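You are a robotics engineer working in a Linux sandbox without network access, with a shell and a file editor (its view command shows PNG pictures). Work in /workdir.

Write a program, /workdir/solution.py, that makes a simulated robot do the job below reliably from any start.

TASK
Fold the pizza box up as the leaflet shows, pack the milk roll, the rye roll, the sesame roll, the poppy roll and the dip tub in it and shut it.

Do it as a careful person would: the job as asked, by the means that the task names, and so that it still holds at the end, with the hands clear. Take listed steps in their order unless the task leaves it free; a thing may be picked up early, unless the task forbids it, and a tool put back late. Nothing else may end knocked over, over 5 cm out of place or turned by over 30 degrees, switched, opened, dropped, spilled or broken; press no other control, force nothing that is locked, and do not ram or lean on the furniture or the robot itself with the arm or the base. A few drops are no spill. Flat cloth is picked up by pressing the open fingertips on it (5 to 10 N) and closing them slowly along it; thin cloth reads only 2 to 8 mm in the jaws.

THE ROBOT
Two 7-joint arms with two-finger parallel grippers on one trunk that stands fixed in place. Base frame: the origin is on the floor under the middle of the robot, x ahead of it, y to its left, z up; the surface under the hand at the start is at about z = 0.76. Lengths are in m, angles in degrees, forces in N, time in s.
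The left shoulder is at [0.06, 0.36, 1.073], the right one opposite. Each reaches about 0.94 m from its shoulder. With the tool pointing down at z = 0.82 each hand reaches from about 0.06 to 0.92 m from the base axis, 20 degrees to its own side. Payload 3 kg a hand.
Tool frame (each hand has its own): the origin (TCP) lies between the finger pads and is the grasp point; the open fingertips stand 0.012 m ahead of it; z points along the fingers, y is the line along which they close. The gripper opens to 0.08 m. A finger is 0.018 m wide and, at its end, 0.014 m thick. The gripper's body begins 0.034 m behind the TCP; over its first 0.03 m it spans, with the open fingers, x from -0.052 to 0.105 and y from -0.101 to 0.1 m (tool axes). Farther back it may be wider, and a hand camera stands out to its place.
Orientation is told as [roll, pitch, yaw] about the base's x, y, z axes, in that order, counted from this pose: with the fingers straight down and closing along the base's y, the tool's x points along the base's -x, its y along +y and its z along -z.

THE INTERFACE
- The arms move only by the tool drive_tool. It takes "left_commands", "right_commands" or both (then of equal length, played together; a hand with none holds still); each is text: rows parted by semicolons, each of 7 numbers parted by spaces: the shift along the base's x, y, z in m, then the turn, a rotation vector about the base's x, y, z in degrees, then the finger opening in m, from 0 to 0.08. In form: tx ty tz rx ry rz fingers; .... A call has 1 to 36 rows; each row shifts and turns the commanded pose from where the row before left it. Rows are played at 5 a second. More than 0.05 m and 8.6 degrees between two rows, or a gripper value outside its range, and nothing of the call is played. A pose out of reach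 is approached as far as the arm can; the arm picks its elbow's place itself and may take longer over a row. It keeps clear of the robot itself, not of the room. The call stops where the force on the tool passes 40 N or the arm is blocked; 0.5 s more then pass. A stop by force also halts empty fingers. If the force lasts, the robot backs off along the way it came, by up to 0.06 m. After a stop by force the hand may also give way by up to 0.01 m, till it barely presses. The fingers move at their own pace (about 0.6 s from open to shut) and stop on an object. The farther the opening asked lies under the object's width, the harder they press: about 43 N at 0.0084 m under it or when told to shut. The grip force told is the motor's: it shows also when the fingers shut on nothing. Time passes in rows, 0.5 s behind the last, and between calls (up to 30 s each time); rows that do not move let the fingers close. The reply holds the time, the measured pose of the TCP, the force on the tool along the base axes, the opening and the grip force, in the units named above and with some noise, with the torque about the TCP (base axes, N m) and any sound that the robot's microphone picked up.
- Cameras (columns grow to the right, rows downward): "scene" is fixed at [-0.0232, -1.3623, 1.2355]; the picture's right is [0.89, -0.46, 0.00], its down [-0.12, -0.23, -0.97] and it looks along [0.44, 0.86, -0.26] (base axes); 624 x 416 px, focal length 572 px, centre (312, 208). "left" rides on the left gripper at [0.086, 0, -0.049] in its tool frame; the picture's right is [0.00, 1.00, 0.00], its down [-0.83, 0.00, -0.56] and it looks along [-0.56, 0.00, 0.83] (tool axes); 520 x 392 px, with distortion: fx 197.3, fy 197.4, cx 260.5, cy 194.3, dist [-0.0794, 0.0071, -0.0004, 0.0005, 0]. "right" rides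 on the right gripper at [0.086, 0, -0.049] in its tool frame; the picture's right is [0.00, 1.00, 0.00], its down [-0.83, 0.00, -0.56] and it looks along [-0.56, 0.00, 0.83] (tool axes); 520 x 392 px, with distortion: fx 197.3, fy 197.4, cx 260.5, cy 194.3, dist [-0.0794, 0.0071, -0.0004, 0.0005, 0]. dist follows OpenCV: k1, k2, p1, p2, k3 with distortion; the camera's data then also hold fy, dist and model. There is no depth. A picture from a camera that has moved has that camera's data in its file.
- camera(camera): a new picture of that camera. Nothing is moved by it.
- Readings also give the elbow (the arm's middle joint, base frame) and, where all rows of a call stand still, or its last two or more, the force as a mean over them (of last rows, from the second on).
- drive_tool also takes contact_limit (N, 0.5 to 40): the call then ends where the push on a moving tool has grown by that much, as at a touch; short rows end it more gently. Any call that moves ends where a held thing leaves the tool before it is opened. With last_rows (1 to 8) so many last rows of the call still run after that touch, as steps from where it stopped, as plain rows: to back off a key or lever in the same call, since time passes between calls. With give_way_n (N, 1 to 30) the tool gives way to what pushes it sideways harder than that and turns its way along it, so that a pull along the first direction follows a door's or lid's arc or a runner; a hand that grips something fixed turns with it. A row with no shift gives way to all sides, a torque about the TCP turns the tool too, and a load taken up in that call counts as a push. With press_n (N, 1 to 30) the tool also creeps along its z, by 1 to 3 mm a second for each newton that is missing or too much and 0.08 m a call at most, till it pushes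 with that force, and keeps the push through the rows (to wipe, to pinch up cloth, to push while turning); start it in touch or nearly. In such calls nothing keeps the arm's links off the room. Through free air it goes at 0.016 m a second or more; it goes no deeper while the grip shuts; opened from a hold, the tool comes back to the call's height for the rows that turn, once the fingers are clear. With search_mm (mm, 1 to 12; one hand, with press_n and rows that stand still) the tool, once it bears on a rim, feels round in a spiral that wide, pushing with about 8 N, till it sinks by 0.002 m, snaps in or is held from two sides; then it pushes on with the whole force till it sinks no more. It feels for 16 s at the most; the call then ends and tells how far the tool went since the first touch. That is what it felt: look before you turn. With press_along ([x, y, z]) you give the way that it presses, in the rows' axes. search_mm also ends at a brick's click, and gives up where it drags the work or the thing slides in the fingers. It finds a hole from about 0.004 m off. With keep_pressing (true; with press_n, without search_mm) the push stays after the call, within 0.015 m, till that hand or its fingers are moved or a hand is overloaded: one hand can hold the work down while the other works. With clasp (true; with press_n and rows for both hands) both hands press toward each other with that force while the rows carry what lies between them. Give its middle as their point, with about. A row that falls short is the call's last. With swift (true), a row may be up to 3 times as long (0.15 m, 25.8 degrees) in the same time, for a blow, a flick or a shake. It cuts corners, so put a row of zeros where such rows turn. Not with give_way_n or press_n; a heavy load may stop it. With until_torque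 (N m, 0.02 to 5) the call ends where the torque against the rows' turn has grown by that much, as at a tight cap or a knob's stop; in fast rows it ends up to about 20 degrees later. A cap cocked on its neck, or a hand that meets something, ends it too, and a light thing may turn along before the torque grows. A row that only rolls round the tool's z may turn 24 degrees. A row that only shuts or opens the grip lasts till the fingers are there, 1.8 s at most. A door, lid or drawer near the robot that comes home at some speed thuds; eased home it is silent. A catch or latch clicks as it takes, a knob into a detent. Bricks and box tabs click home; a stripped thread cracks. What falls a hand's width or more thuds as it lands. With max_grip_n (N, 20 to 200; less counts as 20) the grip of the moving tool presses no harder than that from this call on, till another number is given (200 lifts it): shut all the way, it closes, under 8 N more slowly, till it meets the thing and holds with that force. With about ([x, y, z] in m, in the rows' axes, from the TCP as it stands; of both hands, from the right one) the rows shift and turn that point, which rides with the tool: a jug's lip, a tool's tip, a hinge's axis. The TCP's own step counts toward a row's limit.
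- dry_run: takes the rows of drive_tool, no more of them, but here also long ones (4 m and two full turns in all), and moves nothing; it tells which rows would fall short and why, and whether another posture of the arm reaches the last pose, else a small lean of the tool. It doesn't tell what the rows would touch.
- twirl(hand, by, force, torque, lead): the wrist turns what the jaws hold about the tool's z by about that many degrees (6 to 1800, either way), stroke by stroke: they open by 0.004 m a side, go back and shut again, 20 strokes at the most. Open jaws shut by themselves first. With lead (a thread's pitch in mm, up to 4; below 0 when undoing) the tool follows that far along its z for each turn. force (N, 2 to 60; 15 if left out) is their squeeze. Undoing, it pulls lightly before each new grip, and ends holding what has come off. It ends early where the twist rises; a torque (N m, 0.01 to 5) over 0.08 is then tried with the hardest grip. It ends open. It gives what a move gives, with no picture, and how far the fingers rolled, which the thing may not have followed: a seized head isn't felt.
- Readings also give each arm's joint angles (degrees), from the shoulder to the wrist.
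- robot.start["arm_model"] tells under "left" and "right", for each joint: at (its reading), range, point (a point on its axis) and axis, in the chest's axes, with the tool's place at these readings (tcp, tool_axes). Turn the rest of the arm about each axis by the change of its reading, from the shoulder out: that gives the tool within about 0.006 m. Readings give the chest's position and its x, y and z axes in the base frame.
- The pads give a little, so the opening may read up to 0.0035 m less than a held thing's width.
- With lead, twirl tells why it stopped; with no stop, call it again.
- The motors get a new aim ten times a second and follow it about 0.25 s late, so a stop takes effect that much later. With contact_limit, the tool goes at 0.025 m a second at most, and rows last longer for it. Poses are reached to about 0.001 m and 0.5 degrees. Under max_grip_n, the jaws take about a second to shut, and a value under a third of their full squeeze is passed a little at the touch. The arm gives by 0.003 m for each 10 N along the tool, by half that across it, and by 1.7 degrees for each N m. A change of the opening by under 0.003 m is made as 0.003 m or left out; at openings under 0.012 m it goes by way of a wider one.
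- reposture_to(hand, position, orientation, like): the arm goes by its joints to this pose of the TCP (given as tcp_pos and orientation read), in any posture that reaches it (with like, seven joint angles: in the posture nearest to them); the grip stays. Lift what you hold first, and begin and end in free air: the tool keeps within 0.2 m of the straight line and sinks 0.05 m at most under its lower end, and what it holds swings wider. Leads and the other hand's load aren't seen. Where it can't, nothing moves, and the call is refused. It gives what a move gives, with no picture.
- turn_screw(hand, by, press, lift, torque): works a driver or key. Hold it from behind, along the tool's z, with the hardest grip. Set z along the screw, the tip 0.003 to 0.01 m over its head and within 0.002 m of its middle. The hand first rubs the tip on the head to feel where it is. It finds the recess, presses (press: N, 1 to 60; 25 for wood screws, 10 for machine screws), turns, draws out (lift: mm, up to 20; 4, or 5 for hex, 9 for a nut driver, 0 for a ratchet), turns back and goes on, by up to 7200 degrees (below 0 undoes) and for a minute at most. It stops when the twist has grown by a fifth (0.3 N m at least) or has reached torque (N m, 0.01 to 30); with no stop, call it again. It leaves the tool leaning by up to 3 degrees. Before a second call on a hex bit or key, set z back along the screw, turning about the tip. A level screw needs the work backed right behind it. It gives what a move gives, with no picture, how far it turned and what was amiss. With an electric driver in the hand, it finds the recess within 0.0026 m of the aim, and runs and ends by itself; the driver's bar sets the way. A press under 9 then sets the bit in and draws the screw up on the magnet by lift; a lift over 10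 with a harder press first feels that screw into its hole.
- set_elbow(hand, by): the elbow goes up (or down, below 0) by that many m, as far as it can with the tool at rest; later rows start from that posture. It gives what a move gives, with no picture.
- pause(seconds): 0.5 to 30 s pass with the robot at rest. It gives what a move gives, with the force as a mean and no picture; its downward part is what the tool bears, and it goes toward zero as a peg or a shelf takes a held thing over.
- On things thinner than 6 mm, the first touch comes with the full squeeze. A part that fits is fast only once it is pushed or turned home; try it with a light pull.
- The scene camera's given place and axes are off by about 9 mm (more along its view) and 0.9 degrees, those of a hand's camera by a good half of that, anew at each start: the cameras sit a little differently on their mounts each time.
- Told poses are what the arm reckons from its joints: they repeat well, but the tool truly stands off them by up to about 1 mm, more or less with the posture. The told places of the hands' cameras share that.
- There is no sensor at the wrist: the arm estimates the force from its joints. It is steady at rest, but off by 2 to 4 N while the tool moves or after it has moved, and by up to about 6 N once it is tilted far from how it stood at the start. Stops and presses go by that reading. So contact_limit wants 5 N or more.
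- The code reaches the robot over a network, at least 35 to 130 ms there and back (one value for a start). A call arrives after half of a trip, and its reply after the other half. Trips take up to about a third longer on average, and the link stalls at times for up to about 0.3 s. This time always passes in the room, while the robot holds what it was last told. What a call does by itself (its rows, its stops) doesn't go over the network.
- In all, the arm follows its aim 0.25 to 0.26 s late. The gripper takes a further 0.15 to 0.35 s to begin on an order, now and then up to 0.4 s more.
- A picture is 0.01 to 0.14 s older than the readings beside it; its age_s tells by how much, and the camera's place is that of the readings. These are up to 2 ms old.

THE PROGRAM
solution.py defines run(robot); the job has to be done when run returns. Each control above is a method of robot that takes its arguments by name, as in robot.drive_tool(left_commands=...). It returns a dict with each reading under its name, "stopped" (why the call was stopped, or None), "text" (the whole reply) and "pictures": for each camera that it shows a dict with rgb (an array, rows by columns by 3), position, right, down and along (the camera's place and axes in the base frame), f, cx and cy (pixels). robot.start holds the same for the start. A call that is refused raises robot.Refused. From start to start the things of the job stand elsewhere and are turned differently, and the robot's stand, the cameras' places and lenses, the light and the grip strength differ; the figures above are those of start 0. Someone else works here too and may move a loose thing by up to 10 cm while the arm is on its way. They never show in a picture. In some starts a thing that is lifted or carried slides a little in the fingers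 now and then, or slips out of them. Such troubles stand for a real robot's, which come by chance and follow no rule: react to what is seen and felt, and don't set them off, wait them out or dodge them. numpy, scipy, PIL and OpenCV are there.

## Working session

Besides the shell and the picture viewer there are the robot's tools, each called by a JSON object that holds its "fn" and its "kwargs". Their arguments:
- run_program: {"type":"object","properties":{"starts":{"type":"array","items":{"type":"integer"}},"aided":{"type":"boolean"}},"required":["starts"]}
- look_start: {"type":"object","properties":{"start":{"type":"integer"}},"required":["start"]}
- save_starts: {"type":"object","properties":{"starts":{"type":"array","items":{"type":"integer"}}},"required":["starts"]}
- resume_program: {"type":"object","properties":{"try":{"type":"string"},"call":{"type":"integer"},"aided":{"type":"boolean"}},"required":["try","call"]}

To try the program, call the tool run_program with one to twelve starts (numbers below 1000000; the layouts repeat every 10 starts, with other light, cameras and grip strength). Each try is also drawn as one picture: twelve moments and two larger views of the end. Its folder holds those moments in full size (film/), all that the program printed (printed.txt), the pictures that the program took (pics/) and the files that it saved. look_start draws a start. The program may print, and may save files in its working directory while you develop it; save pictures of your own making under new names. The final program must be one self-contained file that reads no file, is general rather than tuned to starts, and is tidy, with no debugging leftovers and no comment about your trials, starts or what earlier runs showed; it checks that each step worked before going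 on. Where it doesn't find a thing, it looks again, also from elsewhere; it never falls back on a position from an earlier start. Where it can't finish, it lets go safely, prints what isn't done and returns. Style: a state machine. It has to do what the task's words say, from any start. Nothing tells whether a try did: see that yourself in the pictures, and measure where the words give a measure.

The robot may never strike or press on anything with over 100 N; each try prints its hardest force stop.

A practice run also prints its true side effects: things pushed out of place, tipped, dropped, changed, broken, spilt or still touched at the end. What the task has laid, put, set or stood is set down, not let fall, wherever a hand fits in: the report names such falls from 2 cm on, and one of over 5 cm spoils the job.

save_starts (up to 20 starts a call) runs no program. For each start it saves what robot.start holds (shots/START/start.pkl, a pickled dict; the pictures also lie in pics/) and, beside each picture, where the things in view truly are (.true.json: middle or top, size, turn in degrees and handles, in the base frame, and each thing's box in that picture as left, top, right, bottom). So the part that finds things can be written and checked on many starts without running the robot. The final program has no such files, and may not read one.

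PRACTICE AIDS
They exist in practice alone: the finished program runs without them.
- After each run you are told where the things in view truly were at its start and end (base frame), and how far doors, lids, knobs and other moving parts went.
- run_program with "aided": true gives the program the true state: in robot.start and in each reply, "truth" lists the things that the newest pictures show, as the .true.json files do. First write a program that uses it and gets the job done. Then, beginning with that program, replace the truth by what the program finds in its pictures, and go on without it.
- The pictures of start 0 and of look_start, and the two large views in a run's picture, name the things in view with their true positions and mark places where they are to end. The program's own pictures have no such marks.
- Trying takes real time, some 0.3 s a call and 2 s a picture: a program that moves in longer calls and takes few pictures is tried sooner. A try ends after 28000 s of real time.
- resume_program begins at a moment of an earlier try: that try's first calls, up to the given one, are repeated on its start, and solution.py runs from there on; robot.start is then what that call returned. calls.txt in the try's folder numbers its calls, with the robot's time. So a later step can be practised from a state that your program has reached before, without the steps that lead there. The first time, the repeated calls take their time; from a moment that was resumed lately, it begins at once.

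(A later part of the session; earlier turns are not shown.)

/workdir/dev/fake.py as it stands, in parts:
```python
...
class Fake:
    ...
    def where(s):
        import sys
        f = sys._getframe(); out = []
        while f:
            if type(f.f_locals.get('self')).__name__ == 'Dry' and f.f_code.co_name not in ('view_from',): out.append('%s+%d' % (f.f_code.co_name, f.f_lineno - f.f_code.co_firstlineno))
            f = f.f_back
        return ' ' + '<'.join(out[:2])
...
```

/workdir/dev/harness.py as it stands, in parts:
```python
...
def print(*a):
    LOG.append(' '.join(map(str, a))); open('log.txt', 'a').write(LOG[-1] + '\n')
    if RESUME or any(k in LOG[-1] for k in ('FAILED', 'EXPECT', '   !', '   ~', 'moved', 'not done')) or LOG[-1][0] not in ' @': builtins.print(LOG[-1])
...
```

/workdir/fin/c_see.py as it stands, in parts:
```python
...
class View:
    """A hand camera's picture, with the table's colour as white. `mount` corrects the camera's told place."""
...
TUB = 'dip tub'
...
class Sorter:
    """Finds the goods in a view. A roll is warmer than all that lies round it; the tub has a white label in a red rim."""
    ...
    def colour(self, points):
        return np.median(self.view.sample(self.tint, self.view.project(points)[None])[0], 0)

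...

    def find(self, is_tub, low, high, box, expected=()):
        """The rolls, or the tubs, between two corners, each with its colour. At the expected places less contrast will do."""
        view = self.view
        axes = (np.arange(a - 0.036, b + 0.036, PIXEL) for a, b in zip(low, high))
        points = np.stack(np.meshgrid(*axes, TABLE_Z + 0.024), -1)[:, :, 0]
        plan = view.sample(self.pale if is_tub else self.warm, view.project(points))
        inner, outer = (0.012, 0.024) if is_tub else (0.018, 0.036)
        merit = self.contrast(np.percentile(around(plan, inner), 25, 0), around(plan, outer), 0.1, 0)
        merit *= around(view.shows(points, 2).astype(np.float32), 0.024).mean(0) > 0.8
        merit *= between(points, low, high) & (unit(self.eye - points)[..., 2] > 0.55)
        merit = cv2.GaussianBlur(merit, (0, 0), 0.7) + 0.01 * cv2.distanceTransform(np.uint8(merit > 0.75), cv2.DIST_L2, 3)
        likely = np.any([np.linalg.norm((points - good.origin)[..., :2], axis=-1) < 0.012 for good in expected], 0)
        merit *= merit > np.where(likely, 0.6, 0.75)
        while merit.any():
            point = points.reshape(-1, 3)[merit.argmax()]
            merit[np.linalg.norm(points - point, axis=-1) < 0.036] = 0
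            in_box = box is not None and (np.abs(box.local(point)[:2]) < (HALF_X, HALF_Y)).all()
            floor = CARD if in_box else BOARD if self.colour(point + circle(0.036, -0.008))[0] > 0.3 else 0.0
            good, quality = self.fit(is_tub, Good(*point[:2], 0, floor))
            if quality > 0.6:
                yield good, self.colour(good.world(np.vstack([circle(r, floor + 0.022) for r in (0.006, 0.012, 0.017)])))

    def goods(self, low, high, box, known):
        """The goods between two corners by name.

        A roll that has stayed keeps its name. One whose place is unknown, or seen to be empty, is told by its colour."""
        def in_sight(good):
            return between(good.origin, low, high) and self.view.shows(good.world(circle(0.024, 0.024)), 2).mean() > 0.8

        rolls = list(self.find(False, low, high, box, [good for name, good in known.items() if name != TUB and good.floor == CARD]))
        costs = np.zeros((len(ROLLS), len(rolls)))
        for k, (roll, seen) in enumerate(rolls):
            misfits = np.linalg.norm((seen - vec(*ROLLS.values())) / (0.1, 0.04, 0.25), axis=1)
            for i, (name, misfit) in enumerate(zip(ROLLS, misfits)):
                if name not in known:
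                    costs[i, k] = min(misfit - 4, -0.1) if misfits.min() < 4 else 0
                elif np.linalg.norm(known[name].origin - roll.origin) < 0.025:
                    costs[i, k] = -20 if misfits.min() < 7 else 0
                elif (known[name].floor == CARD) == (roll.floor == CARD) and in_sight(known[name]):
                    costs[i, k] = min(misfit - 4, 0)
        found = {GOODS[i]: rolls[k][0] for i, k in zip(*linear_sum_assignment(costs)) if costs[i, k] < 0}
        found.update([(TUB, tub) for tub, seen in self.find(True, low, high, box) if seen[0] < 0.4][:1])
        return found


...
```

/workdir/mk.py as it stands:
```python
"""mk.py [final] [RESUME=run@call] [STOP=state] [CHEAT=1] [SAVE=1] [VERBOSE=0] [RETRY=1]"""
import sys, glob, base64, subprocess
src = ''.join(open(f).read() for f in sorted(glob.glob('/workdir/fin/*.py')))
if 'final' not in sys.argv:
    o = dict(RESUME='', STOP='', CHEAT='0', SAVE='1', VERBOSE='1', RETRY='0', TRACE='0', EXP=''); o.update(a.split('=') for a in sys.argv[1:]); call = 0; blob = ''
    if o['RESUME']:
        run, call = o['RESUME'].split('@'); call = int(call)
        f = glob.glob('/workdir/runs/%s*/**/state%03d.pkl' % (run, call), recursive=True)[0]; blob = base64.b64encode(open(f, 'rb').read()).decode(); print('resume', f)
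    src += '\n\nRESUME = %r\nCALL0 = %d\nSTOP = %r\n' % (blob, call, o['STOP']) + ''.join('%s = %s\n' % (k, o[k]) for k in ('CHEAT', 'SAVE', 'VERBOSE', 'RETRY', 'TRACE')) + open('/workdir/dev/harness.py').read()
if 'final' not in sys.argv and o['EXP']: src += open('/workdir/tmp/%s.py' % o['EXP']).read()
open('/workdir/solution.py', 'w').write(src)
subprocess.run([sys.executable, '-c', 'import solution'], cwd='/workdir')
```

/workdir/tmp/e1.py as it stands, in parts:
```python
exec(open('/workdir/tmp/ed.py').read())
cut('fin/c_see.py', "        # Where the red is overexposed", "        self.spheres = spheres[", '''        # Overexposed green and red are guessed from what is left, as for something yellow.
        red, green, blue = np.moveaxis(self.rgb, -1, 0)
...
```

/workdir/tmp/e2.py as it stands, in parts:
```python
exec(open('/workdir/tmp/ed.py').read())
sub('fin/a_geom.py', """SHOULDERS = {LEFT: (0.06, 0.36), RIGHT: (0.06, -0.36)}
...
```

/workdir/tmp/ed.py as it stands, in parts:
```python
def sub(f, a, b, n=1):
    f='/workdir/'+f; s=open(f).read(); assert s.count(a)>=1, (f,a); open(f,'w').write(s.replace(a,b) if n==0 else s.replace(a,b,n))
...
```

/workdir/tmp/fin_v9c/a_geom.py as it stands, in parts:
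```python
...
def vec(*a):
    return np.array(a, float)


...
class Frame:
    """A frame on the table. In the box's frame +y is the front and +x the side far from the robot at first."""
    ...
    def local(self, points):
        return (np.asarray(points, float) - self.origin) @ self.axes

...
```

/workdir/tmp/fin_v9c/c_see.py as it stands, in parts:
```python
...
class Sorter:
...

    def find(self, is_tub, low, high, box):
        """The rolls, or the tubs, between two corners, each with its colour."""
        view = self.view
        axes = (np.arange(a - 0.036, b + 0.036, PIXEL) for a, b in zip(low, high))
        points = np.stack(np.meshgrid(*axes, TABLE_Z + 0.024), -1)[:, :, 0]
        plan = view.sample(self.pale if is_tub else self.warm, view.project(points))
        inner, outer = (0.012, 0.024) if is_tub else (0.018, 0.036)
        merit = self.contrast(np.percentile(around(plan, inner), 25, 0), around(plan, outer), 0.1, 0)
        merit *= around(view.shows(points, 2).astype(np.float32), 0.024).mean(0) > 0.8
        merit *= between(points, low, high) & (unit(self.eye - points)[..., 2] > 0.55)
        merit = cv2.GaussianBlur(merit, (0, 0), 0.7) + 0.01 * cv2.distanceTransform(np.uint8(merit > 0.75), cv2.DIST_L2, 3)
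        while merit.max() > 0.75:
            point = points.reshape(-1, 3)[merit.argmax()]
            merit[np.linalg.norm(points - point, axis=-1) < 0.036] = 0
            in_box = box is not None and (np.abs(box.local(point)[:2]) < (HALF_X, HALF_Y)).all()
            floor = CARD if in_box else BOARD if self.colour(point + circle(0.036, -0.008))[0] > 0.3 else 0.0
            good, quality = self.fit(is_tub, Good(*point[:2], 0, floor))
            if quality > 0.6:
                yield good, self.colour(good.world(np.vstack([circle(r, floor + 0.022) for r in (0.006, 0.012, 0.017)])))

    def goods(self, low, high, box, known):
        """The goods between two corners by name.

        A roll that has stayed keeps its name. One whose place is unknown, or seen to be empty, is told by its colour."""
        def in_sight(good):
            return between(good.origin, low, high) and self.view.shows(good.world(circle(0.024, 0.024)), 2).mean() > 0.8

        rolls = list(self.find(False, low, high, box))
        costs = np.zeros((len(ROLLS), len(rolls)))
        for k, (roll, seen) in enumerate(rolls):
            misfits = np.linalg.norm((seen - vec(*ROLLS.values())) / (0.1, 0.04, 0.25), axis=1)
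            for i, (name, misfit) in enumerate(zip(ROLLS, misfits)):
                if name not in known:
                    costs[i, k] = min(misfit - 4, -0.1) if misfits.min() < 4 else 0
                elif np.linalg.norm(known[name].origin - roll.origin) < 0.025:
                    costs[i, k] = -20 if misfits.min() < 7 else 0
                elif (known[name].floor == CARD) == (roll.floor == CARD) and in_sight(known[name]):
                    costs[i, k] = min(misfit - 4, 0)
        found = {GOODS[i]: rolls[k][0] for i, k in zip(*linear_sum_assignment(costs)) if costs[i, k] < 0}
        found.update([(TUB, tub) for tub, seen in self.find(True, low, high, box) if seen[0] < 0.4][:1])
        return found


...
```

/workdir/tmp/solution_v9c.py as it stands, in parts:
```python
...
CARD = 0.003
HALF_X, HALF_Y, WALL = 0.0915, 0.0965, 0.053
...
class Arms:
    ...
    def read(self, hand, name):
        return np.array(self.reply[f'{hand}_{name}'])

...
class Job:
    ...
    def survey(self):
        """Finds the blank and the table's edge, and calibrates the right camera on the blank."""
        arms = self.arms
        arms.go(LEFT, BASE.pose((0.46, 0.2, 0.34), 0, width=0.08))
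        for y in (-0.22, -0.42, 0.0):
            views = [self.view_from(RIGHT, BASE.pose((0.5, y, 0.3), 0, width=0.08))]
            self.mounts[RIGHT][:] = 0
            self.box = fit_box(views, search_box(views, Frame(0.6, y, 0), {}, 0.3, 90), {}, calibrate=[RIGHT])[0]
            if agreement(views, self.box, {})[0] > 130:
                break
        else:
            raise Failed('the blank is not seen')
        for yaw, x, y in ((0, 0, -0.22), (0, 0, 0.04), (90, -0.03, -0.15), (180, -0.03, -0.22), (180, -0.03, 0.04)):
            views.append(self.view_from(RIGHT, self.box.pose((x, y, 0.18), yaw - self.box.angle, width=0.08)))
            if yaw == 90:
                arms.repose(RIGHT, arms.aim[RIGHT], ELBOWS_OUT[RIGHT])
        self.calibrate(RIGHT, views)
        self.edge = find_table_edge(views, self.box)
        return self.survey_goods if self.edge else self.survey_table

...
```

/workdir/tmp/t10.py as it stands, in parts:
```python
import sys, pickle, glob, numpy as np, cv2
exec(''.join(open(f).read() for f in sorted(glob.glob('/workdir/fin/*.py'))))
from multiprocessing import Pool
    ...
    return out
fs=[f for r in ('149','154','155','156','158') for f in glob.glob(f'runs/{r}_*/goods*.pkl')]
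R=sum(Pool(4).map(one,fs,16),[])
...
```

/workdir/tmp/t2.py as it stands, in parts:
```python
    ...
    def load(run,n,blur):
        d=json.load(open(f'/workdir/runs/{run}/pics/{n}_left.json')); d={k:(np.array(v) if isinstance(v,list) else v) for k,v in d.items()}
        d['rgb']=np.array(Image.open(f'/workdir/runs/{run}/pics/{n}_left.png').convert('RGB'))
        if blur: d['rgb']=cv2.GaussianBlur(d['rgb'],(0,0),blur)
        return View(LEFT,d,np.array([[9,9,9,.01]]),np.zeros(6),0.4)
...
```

```bash
cd /workdir; python - <<'E'
exec(open('/workdir/tmp/ed.py').read())
sub('fin/c_see.py','''    def find(self, is_tub, low, high, box, expected=()):
        """The rolls, or the tubs, between two corners, each with its colour. At the expected places less contrast will do."""
        view = self.view
''','''    def find(self, is_tub, low, high, box):
        """The rolls, or the tubs, between two corners, each with its colour.

        A roll's pale underside differs little from card: on the box's plain floor, seen from above, less contrast will do."""
        def in_box(places, margin=0.0):
            return box is not None and (np.abs(box.local(places)[..., :2]) < vec(HALF_X, HALF_Y) - margin).all(-1)

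        view = self.view
''')
sub('fin/c_see.py','''        likely = np.any([np.linalg.norm((points - good.origin)[..., :2], axis=-1) < 0.012 for good in expected], 0)
        merit *= merit > np.where(likely, 0.6, 0.75)
''','''        merit *= merit > np.where(in_box(points, 0.025) & in_box(self.eye) & (not is_tub), 0.62, 0.75)
''')
sub('fin/c_see.py','''            in_box = box is not None and (np.abs(box.local(point)[:2]) < (HALF_X, HALF_Y)).all()
            floor = CARD if in_box else''','''            floor = CARD if in_box(point) else''')
sub('fin/c_see.py','''list(self.find(False, low, high, box, [good for name, good in known.items() if name != TUB and good.floor == CARD]))''','''list(self.find(False, low, high, box))''')
E
grep -n "def local" -A2 fin/a_geom.py
cat > tmp/t11.py <<'E'
import sys, pickle, glob, numpy as np, cv2, importlib.util
exec(''.join(open(f).read() for f in sorted(glob.glob('/workdir/fin/*.py'))))
sp=importlib.util.spec_from_file_location('old','/workdir/tmp/solution_v9c.py'); O=importlib.util.module_from_spec(sp); sp.loader.exec_module(O)
from multiprocessing import Pool
def one(f):
    G=pickle.load(open(f,'rb'))
    if not G['true']: return []
    p=G['hand'][0][:2]; r=0.22 if G['hand'][0][2]>0.96 else 0.13; low,high=p-r,p+r
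    b=G['box']; out=[]
    folded=G['state']!='survey_goods'
    new=[g.origin for g,c in Sorter(View(*G['view'],G['edge'])).find(False,low,high,Frame(b['x'],b['y'],b['angle']) if folded else None)]
    old=[g.origin for g,c in O.Sorter(O.View(*G['view'],G['edge'])).find(False,low,high,O.Frame(b['x'],b['y'],b['angle']) if folded else None)]
    for tag,A,B in (('gained',new,old),('lost',old,new)):
        for a in A:
            if not any(np.linalg.norm(a-o)<1e-6 for o in B):
                k=min(G['true'],key=lambda k:np.linalg.norm(a[:2]-G['true'][k]['centre'][:2])); d=np.linalg.norm(a[:2]-G['true'][k]['centre'][:2])
                out.append((tag,k,d<0.012,f,G['state']))
    return out or [('same',)]
fs=[f for r in ('149','154','155','156','157','158') for f in glob.glob(f'runs/{r}_*/goods*.pkl')]
R=sum(Pool(4).map(one,fs,16),[]); print(Counter(r[:3] for r in R)); print(*[r for r in R if r[0]=='gained' and not r[2]][:8],sep='\n')
E
time python tmp/t11.py
```

```text
114:    def local(self, points):
115-        return (np.asarray(points, float) - self.origin) @ self.axes
116-
Counter({('same',): 2232, ('gained', 'milk roll', np.True_): 39, ('gained', 'rye roll', np.True_): 6, ('gained', 'poppy roll', np.False_): 1, ('gained', 'dip tub', np.False_): 1})
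('gained', 'poppy roll', np.False_, 'runs/154_start3023/goods797.pkl', 'find_tub')
('gained', 'dip tub', np.False_, 'runs/158_start3043/goods615.pkl', 'exp')
real	2m15.243s
user	4m16.677s
sys	0m8.057s
```

```bash
cd /workdir; awk 'length>135{print FILENAME": "FNR": "length}' fin/*.py; python dev/dry.py 0123456789 | grep -c time; python mk.py final; python -m pyflakes solution.py 2>/dev/null; cp solution.py tmp/solution_v10.py; rm -rf tmp/fin_v10; cp -r fin tmp/fin_v10; md5sum solution.py; grep -n -i "truth\|pickle\|open(\|debug\|start [0-9]\|run [0-9]" solution.py; diff tmp/solution_v9c.py solution.py | grep '^>' | cut -c1-140
```

```text
10
26ae14edc6f449f5d4b17c43bd8baa68  solution.py
>     def fingers(self, width, *depths):
>         """Points on two fingers that stand round this place at its angle, at these depths behind their pads."""
>         return self.world([(x, side * (width / 2 + y), 0) for x in (-0.009, 0.009) for side in (-1, 1) for y in depths])
> 
>         """The rolls, or the tubs, between two corners, each with its colour.
> 
>         A roll's pale underside differs little from card: on the box's plain floor, seen from above, less contrast will do."""
>         def in_box(places, margin=0.0):
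>             return box is not None and (np.abs(box.local(places)[..., :2]) < vec(HALF_X, HALF_Y) - margin).all(-1)
> 
>         merit *= merit > np.where(in_box(points, 0.025) & in_box(self.eye) & (not is_tub), 0.62, 0.75)
>         while merit.any():
>             floor = CARD if in_box(point) else BOARD if self.colour(point + circle(0.036, -0.008))[0] > 0.3 else 0.0
> # How far from the box's middle a roll leans on the front wall, inside and outside; taking one that near may shift the box.
> LEANING, BESIDE_BOX = (0.071, 0.115), 0.145
>     def wall_room(self, hand, width):
>         """How far the fingers, this far open and down at a place, stay from the box's walls."""
>         x, y, _ = self.box.local(hand.fingers(width, 0, 0.0264)).T
>         return -beyond.max() if hand.floor == CARD else beyond.min() - 0.012
> 
>     def room(self, hand, width):
>         return min(self.wall_room(hand, width), self.gap(hand.fingers(width, 0, 0.009, 0.018)))
>     def sight(self, pose, reach=0.13):
>         self.goods.update({name: self.off_the_wall(good) for name, good in found.items() if name not in self.packed})
>     def off_the_wall(self, good):
>         """A good that seems to reach into the front wall leans on it, and is square to it."""
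>         x, y, _ = self.box.local(good.origin)
>         if not (self.folded and abs(x) < HALF_X and LEANING[0] < y < LEANING[1]):
>             return good
>         y, floor = (LEANING[0], CARD) if good.floor == CARD else (LEANING[1], BOARD)
>         return Good(*self.box.world((x, y, 0))[:2], self.box.angle, floor)
> 
>     def box_post(self):
>         return self.box.pose((0, -0.025, 0.125), -90, width=self.arms.aim[LEFT].width)
>         if self.good in self.goods or self.sight(self.box_post()) or any(self.sight(post, 0.22) for post in self.search_posts()):
>         """The hand's place on the good: across two flat sides with most room, or along the box's wall if that is in the way."""
>         across_sides, along_walls = (max((Good(good.x, good.y, yaw, good.floor) for yaw in choice if -200 < yaw < 70), key=merit)
>                                      for choice in (yaws, self.box.angle + vec(-90, 0)))
>         return along_walls if good.floor != CARD and self.wall_room(across_sides, JAWS) < 0 else across_sides
>         posts = [self.box_post()] if self.goods[self.good].floor == CARD else [over(0.12), over(0.2)]
>         overview = next(filter(self.sight, posts), None)
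>         if not overview:
>         elif self.wall_room(self.best_grasp(), JAWS) < 0:
>             raise Failed(f'the fingers have no room at the {self.good}')
>         seen = before.floor == CARD or any(map(self.sight, (over(0.05), over(0.09), over(0.12), overview)))
>         if arms.slips > slips or arms.squeeze(LEFT) < FELT / 2:
>             if self.is_lost(self.sight(self.box_post())):
>         good = self.goods[self.good]
>         if good.floor != CARD and self.box.local(good.origin)[1] < BESIDE_BOX:
>             self.look(RIGHT)
```

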